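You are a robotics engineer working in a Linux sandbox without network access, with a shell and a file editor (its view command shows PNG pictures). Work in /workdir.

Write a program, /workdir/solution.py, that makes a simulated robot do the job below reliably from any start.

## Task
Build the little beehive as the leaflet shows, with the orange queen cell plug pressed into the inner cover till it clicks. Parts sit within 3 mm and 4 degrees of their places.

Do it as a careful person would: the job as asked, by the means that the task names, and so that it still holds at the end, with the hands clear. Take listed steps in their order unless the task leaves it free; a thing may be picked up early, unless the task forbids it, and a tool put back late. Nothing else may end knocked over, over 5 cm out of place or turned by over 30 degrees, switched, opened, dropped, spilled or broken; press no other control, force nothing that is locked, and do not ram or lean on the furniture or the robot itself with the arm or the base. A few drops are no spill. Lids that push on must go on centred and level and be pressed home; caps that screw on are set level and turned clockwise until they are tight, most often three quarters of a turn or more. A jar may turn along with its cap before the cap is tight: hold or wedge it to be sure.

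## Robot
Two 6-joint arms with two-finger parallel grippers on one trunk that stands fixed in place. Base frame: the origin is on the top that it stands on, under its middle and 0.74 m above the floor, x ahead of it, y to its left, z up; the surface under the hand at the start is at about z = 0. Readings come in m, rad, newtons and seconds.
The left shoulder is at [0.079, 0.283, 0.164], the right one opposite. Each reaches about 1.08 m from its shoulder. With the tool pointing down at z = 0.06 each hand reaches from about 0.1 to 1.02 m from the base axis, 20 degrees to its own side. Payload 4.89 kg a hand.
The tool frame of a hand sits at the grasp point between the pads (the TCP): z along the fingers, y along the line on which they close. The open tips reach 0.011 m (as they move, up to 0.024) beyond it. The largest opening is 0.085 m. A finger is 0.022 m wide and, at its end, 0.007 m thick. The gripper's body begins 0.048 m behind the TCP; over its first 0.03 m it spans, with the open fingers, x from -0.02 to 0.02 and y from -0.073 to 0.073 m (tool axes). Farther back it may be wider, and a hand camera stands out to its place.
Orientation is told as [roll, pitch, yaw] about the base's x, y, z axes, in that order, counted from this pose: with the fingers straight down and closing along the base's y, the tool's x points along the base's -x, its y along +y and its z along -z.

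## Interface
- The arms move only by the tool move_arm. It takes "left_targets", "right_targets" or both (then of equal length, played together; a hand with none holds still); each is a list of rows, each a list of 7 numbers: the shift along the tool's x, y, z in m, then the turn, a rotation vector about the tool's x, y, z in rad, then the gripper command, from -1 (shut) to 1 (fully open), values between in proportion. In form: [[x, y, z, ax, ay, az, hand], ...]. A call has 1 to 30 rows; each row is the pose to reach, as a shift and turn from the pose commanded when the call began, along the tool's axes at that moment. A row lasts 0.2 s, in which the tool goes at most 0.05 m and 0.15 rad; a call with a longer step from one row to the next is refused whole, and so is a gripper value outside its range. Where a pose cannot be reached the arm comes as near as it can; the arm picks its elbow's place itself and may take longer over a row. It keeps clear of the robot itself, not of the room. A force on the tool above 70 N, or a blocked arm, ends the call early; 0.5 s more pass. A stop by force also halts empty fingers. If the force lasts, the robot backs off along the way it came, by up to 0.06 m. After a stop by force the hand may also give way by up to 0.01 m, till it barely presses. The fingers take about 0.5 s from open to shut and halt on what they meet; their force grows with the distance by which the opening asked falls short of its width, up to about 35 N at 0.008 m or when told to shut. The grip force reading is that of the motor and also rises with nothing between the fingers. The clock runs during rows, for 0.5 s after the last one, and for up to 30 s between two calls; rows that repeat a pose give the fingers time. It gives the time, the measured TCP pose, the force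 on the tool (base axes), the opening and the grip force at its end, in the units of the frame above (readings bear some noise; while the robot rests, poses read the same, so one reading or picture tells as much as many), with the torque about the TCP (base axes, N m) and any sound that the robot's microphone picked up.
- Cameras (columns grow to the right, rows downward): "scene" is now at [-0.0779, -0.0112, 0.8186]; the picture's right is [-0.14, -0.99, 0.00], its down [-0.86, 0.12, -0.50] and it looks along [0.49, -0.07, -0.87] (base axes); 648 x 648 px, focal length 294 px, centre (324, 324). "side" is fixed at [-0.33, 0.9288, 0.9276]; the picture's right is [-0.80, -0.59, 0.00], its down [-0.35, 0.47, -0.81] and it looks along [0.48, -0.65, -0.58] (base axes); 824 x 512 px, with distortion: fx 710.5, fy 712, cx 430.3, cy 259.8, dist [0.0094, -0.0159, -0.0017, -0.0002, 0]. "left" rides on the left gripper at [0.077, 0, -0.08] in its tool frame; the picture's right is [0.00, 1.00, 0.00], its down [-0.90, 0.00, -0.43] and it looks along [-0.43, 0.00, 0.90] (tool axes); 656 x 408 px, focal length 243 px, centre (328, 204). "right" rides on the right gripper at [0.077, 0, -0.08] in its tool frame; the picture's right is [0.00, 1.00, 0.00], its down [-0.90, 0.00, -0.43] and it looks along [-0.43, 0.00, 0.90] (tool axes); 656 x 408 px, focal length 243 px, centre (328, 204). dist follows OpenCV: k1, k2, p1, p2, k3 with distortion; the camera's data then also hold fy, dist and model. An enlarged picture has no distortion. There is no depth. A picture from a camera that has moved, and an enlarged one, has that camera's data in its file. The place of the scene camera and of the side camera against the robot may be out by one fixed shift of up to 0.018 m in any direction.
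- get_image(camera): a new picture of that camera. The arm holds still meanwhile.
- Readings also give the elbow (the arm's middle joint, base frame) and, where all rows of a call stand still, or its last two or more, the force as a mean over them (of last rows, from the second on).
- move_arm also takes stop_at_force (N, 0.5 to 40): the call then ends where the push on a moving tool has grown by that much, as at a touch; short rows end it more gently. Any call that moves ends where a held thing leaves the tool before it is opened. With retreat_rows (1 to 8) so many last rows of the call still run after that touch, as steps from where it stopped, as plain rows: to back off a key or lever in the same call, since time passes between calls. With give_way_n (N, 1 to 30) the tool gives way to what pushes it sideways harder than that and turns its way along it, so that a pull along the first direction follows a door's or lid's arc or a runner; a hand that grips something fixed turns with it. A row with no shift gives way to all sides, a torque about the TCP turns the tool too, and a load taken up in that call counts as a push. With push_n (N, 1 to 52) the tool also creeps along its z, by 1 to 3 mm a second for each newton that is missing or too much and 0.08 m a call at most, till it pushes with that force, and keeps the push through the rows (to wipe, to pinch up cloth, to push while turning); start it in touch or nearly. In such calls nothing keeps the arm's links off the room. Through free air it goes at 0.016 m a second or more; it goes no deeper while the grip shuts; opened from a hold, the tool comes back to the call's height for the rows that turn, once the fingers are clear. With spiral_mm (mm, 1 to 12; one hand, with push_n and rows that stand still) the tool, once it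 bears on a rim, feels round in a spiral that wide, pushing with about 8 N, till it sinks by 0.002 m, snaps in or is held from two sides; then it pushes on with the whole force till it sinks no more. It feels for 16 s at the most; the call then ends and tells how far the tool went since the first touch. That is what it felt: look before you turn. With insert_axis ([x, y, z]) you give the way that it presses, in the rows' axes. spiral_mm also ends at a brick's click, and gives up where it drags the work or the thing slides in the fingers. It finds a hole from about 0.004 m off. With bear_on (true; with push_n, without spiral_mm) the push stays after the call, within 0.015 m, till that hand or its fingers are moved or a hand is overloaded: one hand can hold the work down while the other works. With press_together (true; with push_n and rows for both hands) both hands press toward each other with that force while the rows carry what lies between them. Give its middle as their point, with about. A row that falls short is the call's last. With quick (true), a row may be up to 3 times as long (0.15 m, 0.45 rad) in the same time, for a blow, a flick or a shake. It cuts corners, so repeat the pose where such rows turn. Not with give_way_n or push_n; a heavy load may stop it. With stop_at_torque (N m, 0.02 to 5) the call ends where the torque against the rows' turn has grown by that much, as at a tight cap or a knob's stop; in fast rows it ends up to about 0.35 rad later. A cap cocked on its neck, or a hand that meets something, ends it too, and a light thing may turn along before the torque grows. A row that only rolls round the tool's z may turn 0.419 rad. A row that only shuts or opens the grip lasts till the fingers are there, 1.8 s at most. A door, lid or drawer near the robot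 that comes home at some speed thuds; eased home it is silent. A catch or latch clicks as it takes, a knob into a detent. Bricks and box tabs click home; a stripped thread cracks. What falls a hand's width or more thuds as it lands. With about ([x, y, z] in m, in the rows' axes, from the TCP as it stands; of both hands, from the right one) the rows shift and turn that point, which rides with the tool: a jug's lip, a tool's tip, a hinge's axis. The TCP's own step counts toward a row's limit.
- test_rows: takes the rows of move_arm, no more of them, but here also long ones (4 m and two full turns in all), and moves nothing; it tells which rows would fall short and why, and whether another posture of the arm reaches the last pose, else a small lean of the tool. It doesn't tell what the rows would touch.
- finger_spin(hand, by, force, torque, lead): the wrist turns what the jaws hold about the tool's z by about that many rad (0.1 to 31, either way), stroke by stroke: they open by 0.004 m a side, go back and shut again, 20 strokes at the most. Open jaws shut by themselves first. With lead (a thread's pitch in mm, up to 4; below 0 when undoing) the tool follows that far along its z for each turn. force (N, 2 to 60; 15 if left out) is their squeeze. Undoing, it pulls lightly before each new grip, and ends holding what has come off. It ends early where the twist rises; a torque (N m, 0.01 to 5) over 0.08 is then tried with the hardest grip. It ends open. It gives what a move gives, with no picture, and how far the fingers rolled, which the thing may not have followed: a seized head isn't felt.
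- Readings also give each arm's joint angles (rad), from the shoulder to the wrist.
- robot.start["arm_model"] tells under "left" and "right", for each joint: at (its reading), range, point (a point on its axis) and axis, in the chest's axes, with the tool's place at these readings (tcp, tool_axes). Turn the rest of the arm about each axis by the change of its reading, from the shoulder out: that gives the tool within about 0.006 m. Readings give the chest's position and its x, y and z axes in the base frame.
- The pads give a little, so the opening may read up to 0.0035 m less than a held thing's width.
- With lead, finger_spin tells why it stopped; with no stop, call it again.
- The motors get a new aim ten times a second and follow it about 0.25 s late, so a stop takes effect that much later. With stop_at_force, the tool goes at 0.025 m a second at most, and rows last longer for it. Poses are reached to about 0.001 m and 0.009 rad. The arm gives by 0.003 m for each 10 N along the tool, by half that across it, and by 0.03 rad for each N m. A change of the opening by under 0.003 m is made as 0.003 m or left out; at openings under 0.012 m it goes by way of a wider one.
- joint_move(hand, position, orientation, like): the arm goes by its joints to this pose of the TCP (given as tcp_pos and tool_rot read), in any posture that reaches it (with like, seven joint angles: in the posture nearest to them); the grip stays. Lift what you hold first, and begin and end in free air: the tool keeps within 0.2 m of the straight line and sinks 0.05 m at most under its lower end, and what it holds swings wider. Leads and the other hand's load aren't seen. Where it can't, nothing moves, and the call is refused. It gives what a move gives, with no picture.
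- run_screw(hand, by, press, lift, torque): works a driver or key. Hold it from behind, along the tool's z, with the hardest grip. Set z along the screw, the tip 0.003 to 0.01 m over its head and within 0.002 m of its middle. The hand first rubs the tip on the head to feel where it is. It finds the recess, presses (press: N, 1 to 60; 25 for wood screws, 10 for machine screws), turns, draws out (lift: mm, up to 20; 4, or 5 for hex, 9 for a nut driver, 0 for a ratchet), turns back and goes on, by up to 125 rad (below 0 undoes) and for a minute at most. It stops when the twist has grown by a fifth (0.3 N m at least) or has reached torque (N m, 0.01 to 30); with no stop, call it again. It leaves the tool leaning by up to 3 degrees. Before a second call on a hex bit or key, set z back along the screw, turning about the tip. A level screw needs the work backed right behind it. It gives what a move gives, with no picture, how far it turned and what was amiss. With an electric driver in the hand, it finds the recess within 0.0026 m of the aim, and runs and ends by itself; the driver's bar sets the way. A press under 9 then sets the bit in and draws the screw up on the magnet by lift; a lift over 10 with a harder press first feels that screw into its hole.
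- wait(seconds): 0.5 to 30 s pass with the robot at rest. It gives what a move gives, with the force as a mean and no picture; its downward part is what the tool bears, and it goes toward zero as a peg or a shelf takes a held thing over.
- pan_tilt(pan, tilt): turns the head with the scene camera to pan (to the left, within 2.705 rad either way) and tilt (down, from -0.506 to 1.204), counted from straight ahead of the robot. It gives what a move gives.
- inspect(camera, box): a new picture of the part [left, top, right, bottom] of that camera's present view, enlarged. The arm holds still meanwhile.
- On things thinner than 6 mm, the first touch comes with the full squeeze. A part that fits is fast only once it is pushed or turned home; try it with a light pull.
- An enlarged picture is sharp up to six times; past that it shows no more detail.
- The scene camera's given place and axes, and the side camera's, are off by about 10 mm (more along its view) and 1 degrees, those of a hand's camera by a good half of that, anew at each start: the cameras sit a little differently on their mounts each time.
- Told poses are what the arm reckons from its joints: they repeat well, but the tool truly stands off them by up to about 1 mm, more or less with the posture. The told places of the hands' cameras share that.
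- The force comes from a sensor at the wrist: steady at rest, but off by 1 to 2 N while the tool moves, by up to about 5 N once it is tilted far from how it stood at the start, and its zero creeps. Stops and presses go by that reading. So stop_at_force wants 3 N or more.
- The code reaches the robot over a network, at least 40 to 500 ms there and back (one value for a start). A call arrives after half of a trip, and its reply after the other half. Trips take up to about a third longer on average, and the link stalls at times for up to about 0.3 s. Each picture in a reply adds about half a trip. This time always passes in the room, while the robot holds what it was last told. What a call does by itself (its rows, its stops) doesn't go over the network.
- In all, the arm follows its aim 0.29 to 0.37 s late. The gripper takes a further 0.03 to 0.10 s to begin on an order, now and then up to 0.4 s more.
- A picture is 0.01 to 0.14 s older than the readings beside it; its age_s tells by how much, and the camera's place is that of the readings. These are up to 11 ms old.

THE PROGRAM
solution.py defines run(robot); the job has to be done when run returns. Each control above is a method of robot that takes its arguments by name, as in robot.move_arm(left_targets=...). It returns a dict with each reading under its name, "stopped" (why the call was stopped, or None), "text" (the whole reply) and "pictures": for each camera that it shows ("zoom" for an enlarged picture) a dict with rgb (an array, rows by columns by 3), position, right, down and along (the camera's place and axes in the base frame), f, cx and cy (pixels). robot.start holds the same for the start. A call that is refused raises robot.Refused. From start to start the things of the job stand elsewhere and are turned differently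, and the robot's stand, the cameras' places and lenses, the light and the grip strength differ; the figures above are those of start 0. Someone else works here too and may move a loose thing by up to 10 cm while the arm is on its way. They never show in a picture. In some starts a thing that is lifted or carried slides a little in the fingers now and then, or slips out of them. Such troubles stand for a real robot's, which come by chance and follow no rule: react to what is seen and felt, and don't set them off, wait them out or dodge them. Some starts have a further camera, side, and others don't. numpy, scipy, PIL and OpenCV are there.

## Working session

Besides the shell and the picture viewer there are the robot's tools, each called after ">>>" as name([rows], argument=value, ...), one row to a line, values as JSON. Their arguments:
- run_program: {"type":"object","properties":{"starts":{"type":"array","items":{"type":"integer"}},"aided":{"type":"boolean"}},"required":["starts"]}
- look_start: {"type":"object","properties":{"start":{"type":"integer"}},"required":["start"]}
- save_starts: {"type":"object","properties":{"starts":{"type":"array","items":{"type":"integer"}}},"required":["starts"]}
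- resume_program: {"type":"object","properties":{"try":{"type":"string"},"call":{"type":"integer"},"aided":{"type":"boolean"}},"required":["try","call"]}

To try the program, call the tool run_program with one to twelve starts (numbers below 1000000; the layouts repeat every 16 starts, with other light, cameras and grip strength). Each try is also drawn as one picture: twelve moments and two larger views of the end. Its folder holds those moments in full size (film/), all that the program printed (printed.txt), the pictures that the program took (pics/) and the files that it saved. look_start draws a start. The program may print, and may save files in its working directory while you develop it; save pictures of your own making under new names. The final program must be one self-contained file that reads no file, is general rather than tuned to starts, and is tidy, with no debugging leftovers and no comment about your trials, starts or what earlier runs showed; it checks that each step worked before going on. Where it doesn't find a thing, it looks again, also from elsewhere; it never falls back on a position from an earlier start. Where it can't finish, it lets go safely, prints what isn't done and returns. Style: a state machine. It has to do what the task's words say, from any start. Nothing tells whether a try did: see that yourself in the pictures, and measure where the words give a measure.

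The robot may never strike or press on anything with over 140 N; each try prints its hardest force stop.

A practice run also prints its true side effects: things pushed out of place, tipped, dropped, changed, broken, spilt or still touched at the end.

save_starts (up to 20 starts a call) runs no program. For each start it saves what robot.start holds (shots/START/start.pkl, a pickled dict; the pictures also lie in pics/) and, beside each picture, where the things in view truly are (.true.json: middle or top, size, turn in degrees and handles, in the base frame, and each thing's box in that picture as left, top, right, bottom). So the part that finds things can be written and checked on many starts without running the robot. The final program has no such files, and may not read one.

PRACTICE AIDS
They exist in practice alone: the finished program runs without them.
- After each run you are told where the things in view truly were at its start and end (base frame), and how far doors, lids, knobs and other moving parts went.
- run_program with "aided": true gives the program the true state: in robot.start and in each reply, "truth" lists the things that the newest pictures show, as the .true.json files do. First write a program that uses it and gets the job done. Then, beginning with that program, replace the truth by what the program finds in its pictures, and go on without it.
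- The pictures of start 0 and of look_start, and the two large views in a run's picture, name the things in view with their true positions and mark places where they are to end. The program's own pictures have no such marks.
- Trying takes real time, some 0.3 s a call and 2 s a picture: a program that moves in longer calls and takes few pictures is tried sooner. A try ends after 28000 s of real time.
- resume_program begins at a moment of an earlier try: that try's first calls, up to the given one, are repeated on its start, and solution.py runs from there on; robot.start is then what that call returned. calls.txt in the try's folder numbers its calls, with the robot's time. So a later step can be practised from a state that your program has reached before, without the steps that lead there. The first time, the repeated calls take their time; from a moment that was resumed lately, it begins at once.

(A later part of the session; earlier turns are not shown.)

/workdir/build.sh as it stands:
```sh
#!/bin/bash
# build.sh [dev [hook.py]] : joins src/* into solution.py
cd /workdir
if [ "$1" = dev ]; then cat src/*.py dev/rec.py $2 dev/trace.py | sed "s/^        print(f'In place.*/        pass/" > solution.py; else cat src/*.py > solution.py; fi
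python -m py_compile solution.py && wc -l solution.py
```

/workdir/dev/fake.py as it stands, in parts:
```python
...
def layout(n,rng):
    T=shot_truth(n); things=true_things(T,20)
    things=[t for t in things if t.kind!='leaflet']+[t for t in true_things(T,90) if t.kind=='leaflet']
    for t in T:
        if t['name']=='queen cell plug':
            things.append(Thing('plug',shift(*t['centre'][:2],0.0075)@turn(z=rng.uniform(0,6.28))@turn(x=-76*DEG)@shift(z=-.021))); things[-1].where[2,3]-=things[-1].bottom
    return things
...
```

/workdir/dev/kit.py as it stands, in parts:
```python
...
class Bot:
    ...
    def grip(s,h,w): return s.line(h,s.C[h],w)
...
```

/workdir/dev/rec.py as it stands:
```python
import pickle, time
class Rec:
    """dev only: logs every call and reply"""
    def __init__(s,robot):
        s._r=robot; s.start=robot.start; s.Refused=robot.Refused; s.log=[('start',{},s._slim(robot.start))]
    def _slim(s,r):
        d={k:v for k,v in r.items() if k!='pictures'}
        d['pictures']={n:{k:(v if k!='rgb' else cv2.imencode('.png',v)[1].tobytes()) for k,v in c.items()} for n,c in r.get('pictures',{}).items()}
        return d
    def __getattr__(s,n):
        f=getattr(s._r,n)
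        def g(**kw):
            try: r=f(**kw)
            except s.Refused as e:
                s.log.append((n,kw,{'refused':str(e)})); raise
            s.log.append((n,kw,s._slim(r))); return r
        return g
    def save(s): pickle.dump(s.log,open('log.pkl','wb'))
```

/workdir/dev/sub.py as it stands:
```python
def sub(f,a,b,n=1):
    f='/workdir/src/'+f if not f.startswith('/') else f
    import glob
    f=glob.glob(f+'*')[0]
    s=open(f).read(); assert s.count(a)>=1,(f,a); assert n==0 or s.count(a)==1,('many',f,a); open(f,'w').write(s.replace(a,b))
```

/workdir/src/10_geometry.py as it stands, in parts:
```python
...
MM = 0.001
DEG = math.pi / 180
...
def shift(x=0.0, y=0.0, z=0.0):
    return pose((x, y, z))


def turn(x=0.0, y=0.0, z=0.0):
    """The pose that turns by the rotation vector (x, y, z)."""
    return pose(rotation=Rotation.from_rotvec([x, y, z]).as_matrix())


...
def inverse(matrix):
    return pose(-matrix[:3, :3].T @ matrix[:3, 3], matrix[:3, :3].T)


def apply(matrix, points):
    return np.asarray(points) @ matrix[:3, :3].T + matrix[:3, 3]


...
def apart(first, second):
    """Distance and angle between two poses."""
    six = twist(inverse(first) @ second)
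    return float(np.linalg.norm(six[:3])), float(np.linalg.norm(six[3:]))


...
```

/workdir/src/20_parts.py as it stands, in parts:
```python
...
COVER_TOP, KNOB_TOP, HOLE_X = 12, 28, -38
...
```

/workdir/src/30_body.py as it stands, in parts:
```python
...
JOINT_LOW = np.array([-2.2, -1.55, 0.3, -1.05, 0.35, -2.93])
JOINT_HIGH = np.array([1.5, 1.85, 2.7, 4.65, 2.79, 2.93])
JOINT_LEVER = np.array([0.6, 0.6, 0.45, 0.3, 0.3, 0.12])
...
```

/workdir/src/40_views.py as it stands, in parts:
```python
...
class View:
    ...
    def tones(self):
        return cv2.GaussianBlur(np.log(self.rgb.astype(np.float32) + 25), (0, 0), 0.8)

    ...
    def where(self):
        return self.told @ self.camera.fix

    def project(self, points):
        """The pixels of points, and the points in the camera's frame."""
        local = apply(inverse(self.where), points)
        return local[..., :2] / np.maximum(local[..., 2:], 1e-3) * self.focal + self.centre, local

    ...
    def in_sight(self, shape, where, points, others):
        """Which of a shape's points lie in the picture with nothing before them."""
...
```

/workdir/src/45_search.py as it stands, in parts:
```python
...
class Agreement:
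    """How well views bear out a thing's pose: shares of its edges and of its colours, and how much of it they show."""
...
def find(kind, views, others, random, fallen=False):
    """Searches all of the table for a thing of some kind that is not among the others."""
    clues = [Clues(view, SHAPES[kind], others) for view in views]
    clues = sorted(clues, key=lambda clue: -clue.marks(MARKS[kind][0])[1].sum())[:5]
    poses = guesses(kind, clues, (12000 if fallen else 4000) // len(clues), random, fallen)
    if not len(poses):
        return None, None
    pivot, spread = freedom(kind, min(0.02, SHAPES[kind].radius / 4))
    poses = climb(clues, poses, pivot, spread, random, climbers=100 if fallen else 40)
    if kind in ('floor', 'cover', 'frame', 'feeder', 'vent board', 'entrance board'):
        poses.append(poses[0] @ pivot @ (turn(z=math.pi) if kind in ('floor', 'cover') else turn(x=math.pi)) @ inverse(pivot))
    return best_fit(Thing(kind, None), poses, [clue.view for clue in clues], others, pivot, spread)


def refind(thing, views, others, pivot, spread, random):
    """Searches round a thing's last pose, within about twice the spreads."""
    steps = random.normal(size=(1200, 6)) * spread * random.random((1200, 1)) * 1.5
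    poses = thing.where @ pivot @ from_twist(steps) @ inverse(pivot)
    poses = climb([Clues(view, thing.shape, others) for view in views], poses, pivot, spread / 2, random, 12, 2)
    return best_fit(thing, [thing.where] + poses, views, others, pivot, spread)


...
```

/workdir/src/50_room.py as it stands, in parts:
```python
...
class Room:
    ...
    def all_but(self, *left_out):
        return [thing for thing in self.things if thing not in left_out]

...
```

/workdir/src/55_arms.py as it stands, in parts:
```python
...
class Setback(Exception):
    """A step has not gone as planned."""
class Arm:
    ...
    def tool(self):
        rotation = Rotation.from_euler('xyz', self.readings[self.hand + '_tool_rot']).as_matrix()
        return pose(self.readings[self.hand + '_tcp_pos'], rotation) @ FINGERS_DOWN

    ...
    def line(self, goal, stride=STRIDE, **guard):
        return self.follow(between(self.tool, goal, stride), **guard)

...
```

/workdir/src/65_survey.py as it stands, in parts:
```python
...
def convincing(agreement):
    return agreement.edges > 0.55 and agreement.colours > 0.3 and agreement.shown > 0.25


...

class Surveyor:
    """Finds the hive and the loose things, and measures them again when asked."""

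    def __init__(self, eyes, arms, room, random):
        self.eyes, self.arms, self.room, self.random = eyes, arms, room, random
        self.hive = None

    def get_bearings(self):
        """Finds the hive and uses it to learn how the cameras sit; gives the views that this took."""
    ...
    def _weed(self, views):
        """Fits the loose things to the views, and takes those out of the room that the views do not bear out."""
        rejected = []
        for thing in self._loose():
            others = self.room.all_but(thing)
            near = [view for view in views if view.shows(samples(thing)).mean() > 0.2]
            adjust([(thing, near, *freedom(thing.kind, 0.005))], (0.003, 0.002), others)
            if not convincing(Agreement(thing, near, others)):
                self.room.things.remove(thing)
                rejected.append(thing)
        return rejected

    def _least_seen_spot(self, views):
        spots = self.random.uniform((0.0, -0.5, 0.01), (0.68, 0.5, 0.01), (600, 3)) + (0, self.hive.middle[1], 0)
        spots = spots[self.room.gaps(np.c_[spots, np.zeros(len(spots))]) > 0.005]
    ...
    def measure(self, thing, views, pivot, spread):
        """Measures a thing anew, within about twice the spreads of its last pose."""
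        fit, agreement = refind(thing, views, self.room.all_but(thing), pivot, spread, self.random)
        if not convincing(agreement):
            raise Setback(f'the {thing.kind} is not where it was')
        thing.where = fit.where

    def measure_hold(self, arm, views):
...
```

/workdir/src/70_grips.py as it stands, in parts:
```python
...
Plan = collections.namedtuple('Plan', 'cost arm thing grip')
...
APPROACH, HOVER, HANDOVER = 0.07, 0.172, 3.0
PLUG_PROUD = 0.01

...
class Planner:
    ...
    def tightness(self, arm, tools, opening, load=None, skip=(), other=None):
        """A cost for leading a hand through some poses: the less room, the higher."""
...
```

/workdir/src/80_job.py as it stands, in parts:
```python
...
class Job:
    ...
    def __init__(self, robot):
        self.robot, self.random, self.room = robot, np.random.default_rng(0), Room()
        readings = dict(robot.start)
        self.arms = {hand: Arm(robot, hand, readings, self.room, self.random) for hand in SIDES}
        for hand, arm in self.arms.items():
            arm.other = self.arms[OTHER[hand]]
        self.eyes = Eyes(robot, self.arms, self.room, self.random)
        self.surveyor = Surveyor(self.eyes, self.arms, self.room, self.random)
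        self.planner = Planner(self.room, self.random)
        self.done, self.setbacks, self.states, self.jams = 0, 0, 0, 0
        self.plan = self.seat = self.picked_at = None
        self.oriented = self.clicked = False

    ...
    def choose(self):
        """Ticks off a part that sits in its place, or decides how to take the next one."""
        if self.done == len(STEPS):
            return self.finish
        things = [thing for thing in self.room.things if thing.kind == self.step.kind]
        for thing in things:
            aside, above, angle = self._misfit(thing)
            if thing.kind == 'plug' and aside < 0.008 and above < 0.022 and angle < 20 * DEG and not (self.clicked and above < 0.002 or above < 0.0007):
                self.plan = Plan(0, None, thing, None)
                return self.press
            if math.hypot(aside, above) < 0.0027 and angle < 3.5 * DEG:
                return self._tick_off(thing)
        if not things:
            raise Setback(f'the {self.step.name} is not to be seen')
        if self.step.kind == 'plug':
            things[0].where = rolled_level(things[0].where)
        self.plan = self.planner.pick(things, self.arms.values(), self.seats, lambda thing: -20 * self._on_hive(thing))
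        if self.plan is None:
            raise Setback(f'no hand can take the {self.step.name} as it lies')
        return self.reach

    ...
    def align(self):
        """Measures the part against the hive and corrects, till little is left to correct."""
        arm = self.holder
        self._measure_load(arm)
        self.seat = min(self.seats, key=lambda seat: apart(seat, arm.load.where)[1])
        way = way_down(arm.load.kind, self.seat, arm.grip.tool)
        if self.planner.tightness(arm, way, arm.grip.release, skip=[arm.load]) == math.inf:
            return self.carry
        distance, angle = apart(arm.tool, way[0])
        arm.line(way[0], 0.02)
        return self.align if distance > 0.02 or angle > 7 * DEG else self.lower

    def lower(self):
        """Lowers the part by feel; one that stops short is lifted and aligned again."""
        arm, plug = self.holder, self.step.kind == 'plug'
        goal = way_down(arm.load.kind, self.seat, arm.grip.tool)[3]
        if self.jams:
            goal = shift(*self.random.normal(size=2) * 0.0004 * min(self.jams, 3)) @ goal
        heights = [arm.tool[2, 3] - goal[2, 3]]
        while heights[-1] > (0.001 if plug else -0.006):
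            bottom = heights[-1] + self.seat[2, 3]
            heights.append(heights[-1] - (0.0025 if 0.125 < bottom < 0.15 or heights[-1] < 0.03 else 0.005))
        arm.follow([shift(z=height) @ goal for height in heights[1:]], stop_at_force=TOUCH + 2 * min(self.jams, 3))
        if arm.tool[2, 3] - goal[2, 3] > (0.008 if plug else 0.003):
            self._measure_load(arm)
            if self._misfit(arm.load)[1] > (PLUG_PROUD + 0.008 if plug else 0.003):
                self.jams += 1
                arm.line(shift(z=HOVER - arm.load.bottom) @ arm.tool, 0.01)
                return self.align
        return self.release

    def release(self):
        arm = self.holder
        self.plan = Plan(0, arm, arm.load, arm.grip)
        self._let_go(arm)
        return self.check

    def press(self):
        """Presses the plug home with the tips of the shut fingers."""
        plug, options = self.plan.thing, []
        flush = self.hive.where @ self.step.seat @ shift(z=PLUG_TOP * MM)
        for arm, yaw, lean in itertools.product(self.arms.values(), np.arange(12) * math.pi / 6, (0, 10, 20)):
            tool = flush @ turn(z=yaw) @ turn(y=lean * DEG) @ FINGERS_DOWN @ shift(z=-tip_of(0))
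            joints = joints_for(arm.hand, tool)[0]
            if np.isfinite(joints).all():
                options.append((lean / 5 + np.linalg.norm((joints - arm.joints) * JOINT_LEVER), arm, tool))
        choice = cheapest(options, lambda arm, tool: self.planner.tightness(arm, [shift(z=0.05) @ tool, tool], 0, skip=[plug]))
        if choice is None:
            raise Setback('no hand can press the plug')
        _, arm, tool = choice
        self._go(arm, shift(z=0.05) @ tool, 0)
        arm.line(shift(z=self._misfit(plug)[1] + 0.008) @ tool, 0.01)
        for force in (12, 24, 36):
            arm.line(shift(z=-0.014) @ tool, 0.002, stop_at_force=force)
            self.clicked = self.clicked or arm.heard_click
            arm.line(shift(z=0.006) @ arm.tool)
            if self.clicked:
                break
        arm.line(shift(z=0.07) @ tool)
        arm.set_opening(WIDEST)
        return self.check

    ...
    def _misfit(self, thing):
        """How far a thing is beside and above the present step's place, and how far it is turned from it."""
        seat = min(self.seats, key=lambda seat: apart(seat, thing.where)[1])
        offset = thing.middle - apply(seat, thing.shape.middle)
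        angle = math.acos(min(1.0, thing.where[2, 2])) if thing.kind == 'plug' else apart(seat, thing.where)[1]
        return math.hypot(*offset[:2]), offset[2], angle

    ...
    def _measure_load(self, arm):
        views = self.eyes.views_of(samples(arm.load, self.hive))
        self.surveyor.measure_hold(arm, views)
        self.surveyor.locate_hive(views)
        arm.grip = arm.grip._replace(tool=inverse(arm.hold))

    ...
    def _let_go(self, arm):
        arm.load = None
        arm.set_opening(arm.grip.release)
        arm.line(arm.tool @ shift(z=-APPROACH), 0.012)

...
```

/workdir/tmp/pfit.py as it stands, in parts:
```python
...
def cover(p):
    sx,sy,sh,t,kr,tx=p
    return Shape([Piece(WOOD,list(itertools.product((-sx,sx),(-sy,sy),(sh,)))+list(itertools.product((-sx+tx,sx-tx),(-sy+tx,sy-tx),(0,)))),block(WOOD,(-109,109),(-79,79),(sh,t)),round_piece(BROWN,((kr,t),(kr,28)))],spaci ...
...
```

```bash
cd /workdir; export OMP_NUM_THREADS=1; python - <<'EOF'
exec(open('dev/sub.py').read())
sub('/workdir/dev/fake.py',"turn(z=rng.uniform(0,6.28))@turn(x=-76*DEG)","turn(z=(t['yaw']+90)*DEG)@turn(x=-75*DEG)")
sub('30','JOINT_HIGH = np.array([1.5, 1.85, 2.7, 4.65, 2.79, 2.93])','JOINT_HIGH = np.array([1.5, 1.85, 2.8, 4.65, 2.79, 2.93])')
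sub('65','''class Surveyor:''','''def by_its_hole(cover, views, others):
    """The pose of a cover, turned end for end if the views show its dark hole at the other end."""
    evidence = 0.0
    for view in views:
        height = COVER_TOP if apply(inverse(cover.where), view.where[:3, 3])[2] > 0 else 0
        for end in (1, -1):
            spots = np.array([(end * HOLE_X + x, y, height) for x, y in ((0, 0), (0, 16), (0, -16))]) * MM
            if view.in_sight(cover.shape, cover.where, spots, others).all():
                columns, rows = np.round(view.project(apply(cover.where, spots))[0]).astype(int).T
                middle, *beside = view.tones[rows, columns].mean(axis=1)
                evidence += end * (np.clip(min(beside) - middle, 0, 0.5) - 0.2)
    return cover.where if evidence >= 0 else cover.where @ turn(z=math.pi)


class Surveyor:''')
sub('65','''        fit, agreement = refind(thing, views, self.room.all_but(thing), pivot, spread, self.random)
        if not convincing(agreement):
            raise Setback(f'the {thing.kind} is not where it was')
        thing.where = fit.where
''','''        others = self.room.all_but(thing)
        fit, agreement = refind(thing, views, others, pivot, spread, self.random)
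        for wider in (2, 4):
            if agreement.edges < 0.78:
                fit, agreement = max((fit, agreement), refind(fit, views, others, pivot, wider * spread, self.random),
                                     key=lambda pair: pair[1].score)
        if not convincing(agreement):
            raise Setback(f'the {thing.kind} is not where it was')
        thing.where = by_its_hole(fit, views, others) if thing.kind == 'cover' else fit.where
''')
sub('65','agreement.colours > 0.3 and agreement.shown','agreement.colours > 0.2 and agreement.shown')
sub('65','''            if not convincing(Agreement(thing, near, others)):
                self.room.things.remove(thing)
                rejected.append(thing)
''','''            if not convincing(Agreement(thing, near, others)):
                self.room.things.remove(thing)
                rejected.append(thing)
            elif thing.kind == 'cover':
                thing.where = by_its_hole(thing, near, others)
''')
sub('45','''    if kind in ('floor', 'cover', 'frame', 'feeder', 'vent board', 'entrance board'):
        poses.append(poses[0] @ pivot @ (turn(z=math.pi) if kind in ('floor', 'cover') else turn(x=math.pi)) @ inverse(pivot))''','''    if kind in ('floor', 'frame', 'feeder', 'vent board', 'entrance board'):
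        poses.append(poses[0] @ pivot @ (turn(z=math.pi) if kind == 'floor' else turn(x=math.pi)) @ inverse(pivot))''')
sub('80',"and not (self.clicked and above < 0.002 or above < 0.0007):","and not (self.pressed and above < 0.0025):")
sub('80','self.oriented = self.clicked = False','self.oriented = self.pressed = False')
sub('80','''        for force in (12, 24, 36):
            arm.line(shift(z=-0.014) @ tool, 0.002, stop_at_force=force)
            self.clicked = self.clicked or arm.heard_click
            arm.line(shift(z=0.006) @ arm.tool)
            if self.clicked:
                break
''','''        for force in (22, 36):
            arm.line(shift(z=-0.018) @ tool, 0.002, stop_at_force=force)
            clicked = arm.heard_click
            arm.line(shift(z=0.006) @ arm.tool)
            if clicked:
                break
        self.pressed = True
''')
sub('80','''        self.plan = Plan(0, arm, arm.load, arm.grip)
        self._let_go(arm)
''','''        self.plan, self.pressed = Plan(0, arm, arm.load, arm.grip), False
        self._let_go(arm)
''')
sub('80','''        if self.planner.tightness(arm, way, arm.grip.release, skip=[arm.load]) == math.inf:
            return self.carry
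        distance, angle = apart(arm.tool, way[0])
''','''        distance, angle = apart(arm.tool, way[0])
        if angle > 60 * DEG or self.planner.tightness(arm, way, arm.grip.release, skip=[arm.load]) == math.inf:
            return self.carry
''')
sub('70','PLUG_PROUD = 0.01','PLUG_PROUD = 0.008')
sub('80','''        if arm.tool[2, 3] - goal[2, 3] > (0.008 if plug else 0.003):
            self._measure_load(arm)
            if self._misfit(arm.load)[1] > (PLUG_PROUD + 0.008 if plug else 0.003):''','''        if arm.tool[2, 3] - goal[2, 3] > (0.008 if plug else 0.003):
            self._measure_load(arm)
            if self._misfit(arm.load)[1] > (PLUG_PROUD + 0.008 if plug else 0.003):''')
EOF
(python dev/fake.py 0 1 2 5 6 7 8 > tmp/f1.txt 2>&1 &); python dev/fake.py 11 12 13 14 15 3 4 10 > tmp/f2.txt 2>&1; sleep 5; cat tmp/f1.txt tmp/f2.txt | cut -c1-330
```

```text
0 done 11 sim 444 calls 244 cpu {'choose': 4, 'reach': 10} []
    vent :l c0.2 f0.0 | side :l c0.3 f0.0 | side :l c0.6 f0.3 | entra:l c0.2 f0.0 | frame:r c0.6 f0.2 | frame:r c0.4 f0.0 | frame:r c0.4 f0.0 | feede:r c0.8 f0.3 | cover:l c0.3 f0.0 | plug:r c0.3 f0.0 | roof:r c0.2 f0.0
    {}
1 done 11 sim 446 calls 241 cpu {'choose': 5, 'reach': 3} ['Setback: the hands cannot get clear']
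    vent :l c0.3 f0.0 | side :l c0.8 f0.4 | side :l c6.3 f3.2 | entra:l c0.3 f0.0 | frame:r c0.6 f0.2 | frame:r c0.5 f0.0 | frame:l c0.5 f0.0 | feede:r c0.4 f0.0 | cover:l c0.3 f0.0 | plug:l c1.5 f0.5 | roof:r c0.2 f0.0
    {'lower': [43, 37, -4, 47], 'release': [43, 37, -1, 49]}
2 done 11 sim 490 calls 268 cpu {'choose': 8, 'reach': 2, 'carry': 2} []
    vent :l c0.2 f0.0 | side :l c0.3 f0.0 | side :l c0.6 f0.3 | entra:l c0.3 f0.0 | frame:r c0.5 f0.2 | frame:r c0.4 f0.0 | frame:r c7.0 f2.3 | frame:l c1.2 f0.9 | feede:r c1.3 f0.7 | cover:l c0.3 f0.0 | plug:l c0.9 f0.5 | roof:r c0.2 f0.0
    {}
5 done 11 sim 442 calls 244 cpu {'choose': 14, 'reach': 2} []
    vent :l c0.5 f0.3 | side :l c1.2 f0.0 | side :l c0.3 f0.0 | entra:l c0.3 f0.0 | frame:r c0.5 f0.2 | frame:r c0.4 f0.0 | frame:r c0.7 f0.3 | feede:r c0.4 f0.0 | cover:l c0.3 f0.0 | plug:l c7.0 f2.0 | plug:r c0.4 f0.0 | roof:r c0.3 f0.0
    {'grasp': [29, 20, -1, 3]}
6 done 11 sim 419 calls 234 cpu {'get_bearings': 2, 'choose': 4, 'reach': 2} []
    vent :l c0.2 f0.0 | side :l c0.2 f0.0 | side :l c0.3 f0.0 | entra:l c0.2 f0.0 | frame:r c0.5 f0.2 | frame:r c0.4 f0.0 | frame:r c0.4 f0.0 | feede:r c0.5 f0.0 | cover:l c0.3 f0.0 | plug:r c0.2 f0.0 | roof:r c0.3 f0.0
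    {}
7 done 11 sim 452 calls 250 cpu {'choose': 5, 'reach': 2} []
    vent :l c0.2 f0.0 | side :l c0.3 f0.0 | side :l c0.3 f0.0 | entra:l c0.3 f0.0 | frame:r c0.5 f0.2 | frame:r c0.5 f0.0 | frame:r c0.7 f0.3 | feede:r c6.0 f2.2 | feede:l c0.8 f0.0 | cover:l c0.2 f0.0 | plug:r c0.5 f0.2 | roof:r c0.3 f0.0
    {}
8 done 11 sim 417 calls 228 cpu {'choose': 4, 'reach': 2} []
    vent :l c0.3 f0.0 | side :l c0.3 f0.0 | side :l c0.3 f0.0 | entra:l c0.3 f0.0 | frame:r c0.6 f0.2 | frame:r c0.7 f0.3 | frame:r c0.8 f0.3 | feede:r c1.2 f0.7 | cover:l c0.2 f0.0 | plug:r c0.4 f0.0 | roof:r c0.3 f0.0
    {}
11 done 11 sim 442 calls 238 cpu {'get_bearings': 4, 'choose': 5, 'reach': 9, 'carry': 3} []
    vent :l c0.2 f0.0 | side :l c0.3 f0.0 | side :l c0.3 f0.0 | entra:l c0.2 f0.0 | frame:r c0.6 f0.2 | frame:r c0.8 f0.3 | frame:r c0.8 f0.3 | feede:r c0.6 f0.0 | cover:l c0.2 f0.0 | plug:l c3.3 f0.5 | roof:r c0.3 f0.0
    {'reach': [43, 17, 19, 3]}
12 done 11 sim 440 calls 236 cpu {'choose': 5, 'reach': 3} []
    vent :l c0.2 f0.0 | side :l c0.3 f0.0 | side :l c0.9 f0.7 | entra:l c0.6 f0.3 | frame:r c0.8 f0.5 | frame:r c0.8 f0.3 | frame:r c0.8 f0.3 | feede:r c1.1 f0.7 | cover:l c0.3 f0.0 | plug:r c0.4 f0.0 | roof:r c0.3 f0.0
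    {}
13 done 11 sim 420 calls 233 cpu {'choose': 4, 'reach': 5} []
    vent :l c0.6 f0.3 | side :l c0.6 f0.3 | side :l c0.6 f0.3 | entra:l c0.3 f0.0 | frame:r c0.5 f0.2 | frame:r c0.4 f0.0 | frame:r c0.4 f0.0 | feede:r c1.4 f0.3 | cover:l c0.3 f0.0 | plug:r c0.2 f0.0 | roof:r c0.2 f0.0
    {}
14 done 11 sim 435 calls 237 cpu {'choose': 4, 'reach': 3} []
    vent :l c0.3 f0.0 | side :l c0.3 f0.0 | side :l c0.3 f0.0 | entra:l c0.3 f0.0 | frame:r c0.5 f0.2 | frame:r c0.4 f0.0 | frame:r c0.4 f0.0 | feede:r c0.8 f0.0 | cover:l c0.3 f0.0 | plug:r c0.3 f0.0 | roof:r c0.2 f0.0
    {}
15 done 11 sim 430 calls 236 cpu {'get_bearings': 2, 'choose': 4, 'reach': 2} []
    vent :l c0.2 f0.0 | side :l c0.2 f0.0 | side :l c0.3 f0.0 | entra:l c0.2 f0.0 | frame:r c0.5 f0.2 | frame:r c0.4 f0.0 | frame:r c0.5 f0.0 | feede:r c0.7 f0.0 | cover:l c0.2 f0.0 | plug:r c0.3 f0.0 | roof:r c0.3 f0.0
    {}
3 done 11 sim 435 calls 236 cpu {'choose': 5, 'reach': 2} []
    vent :l c0.2 f0.0 | side :l c0.5 f0.0 | side :l c0.8 f0.3 | entra:l c0.3 f0.0 | frame:r c0.5 f0.2 | frame:r c0.4 f0.0 | frame:r c0.9 f0.0 | feede:r c0.4 f0.0 | cover:l c0.3 f0.0 | plug:l c0.6 f0.2 | roof:r c0.3 f0.0
    {}
4 done 11 sim 411 calls 229 cpu {'choose': 4, 'reach': 2} []
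    vent :l c0.5 f0.3 | side :l c0.3 f0.0 | side :l c0.5 f0.0 | entra:l c0.3 f0.0 | frame:r c0.5 f0.2 | frame:r c0.4 f0.0 | frame:r c0.4 f0.0 | feede:r c0.8 f0.3 | cover:l c0.3 f0.0 | plug:l c0.5 f0.2 | roof:r c0.3 f0.0
    {}
10 done 11 sim 423 calls 232 cpu {'choose': 4, 'reach': 9} []
    vent :l c0.2 f0.0 | side :l c0.3 f0.0 | side :l c0.3 f0.0 | entra:l c0.3 f0.0 | frame:r c0.5 f0.2 | frame:r c0.4 f0.0 | frame:r c0.4 f0.0 | feede:r c0.5 f0.0 | cover:l c0.2 f0.0 | plug:r c0.5 f0.0 | roof:r c0.3 f0.0
    {}
```

```bash
cd /workdir; ./build.sh dev; df -h /workdir | tail -1; du -sh runs/011_start3
```

```text
2106 solution.py
/dev/vda        252G  2.7G   79G   4% /
112M	runs/011_start3
```

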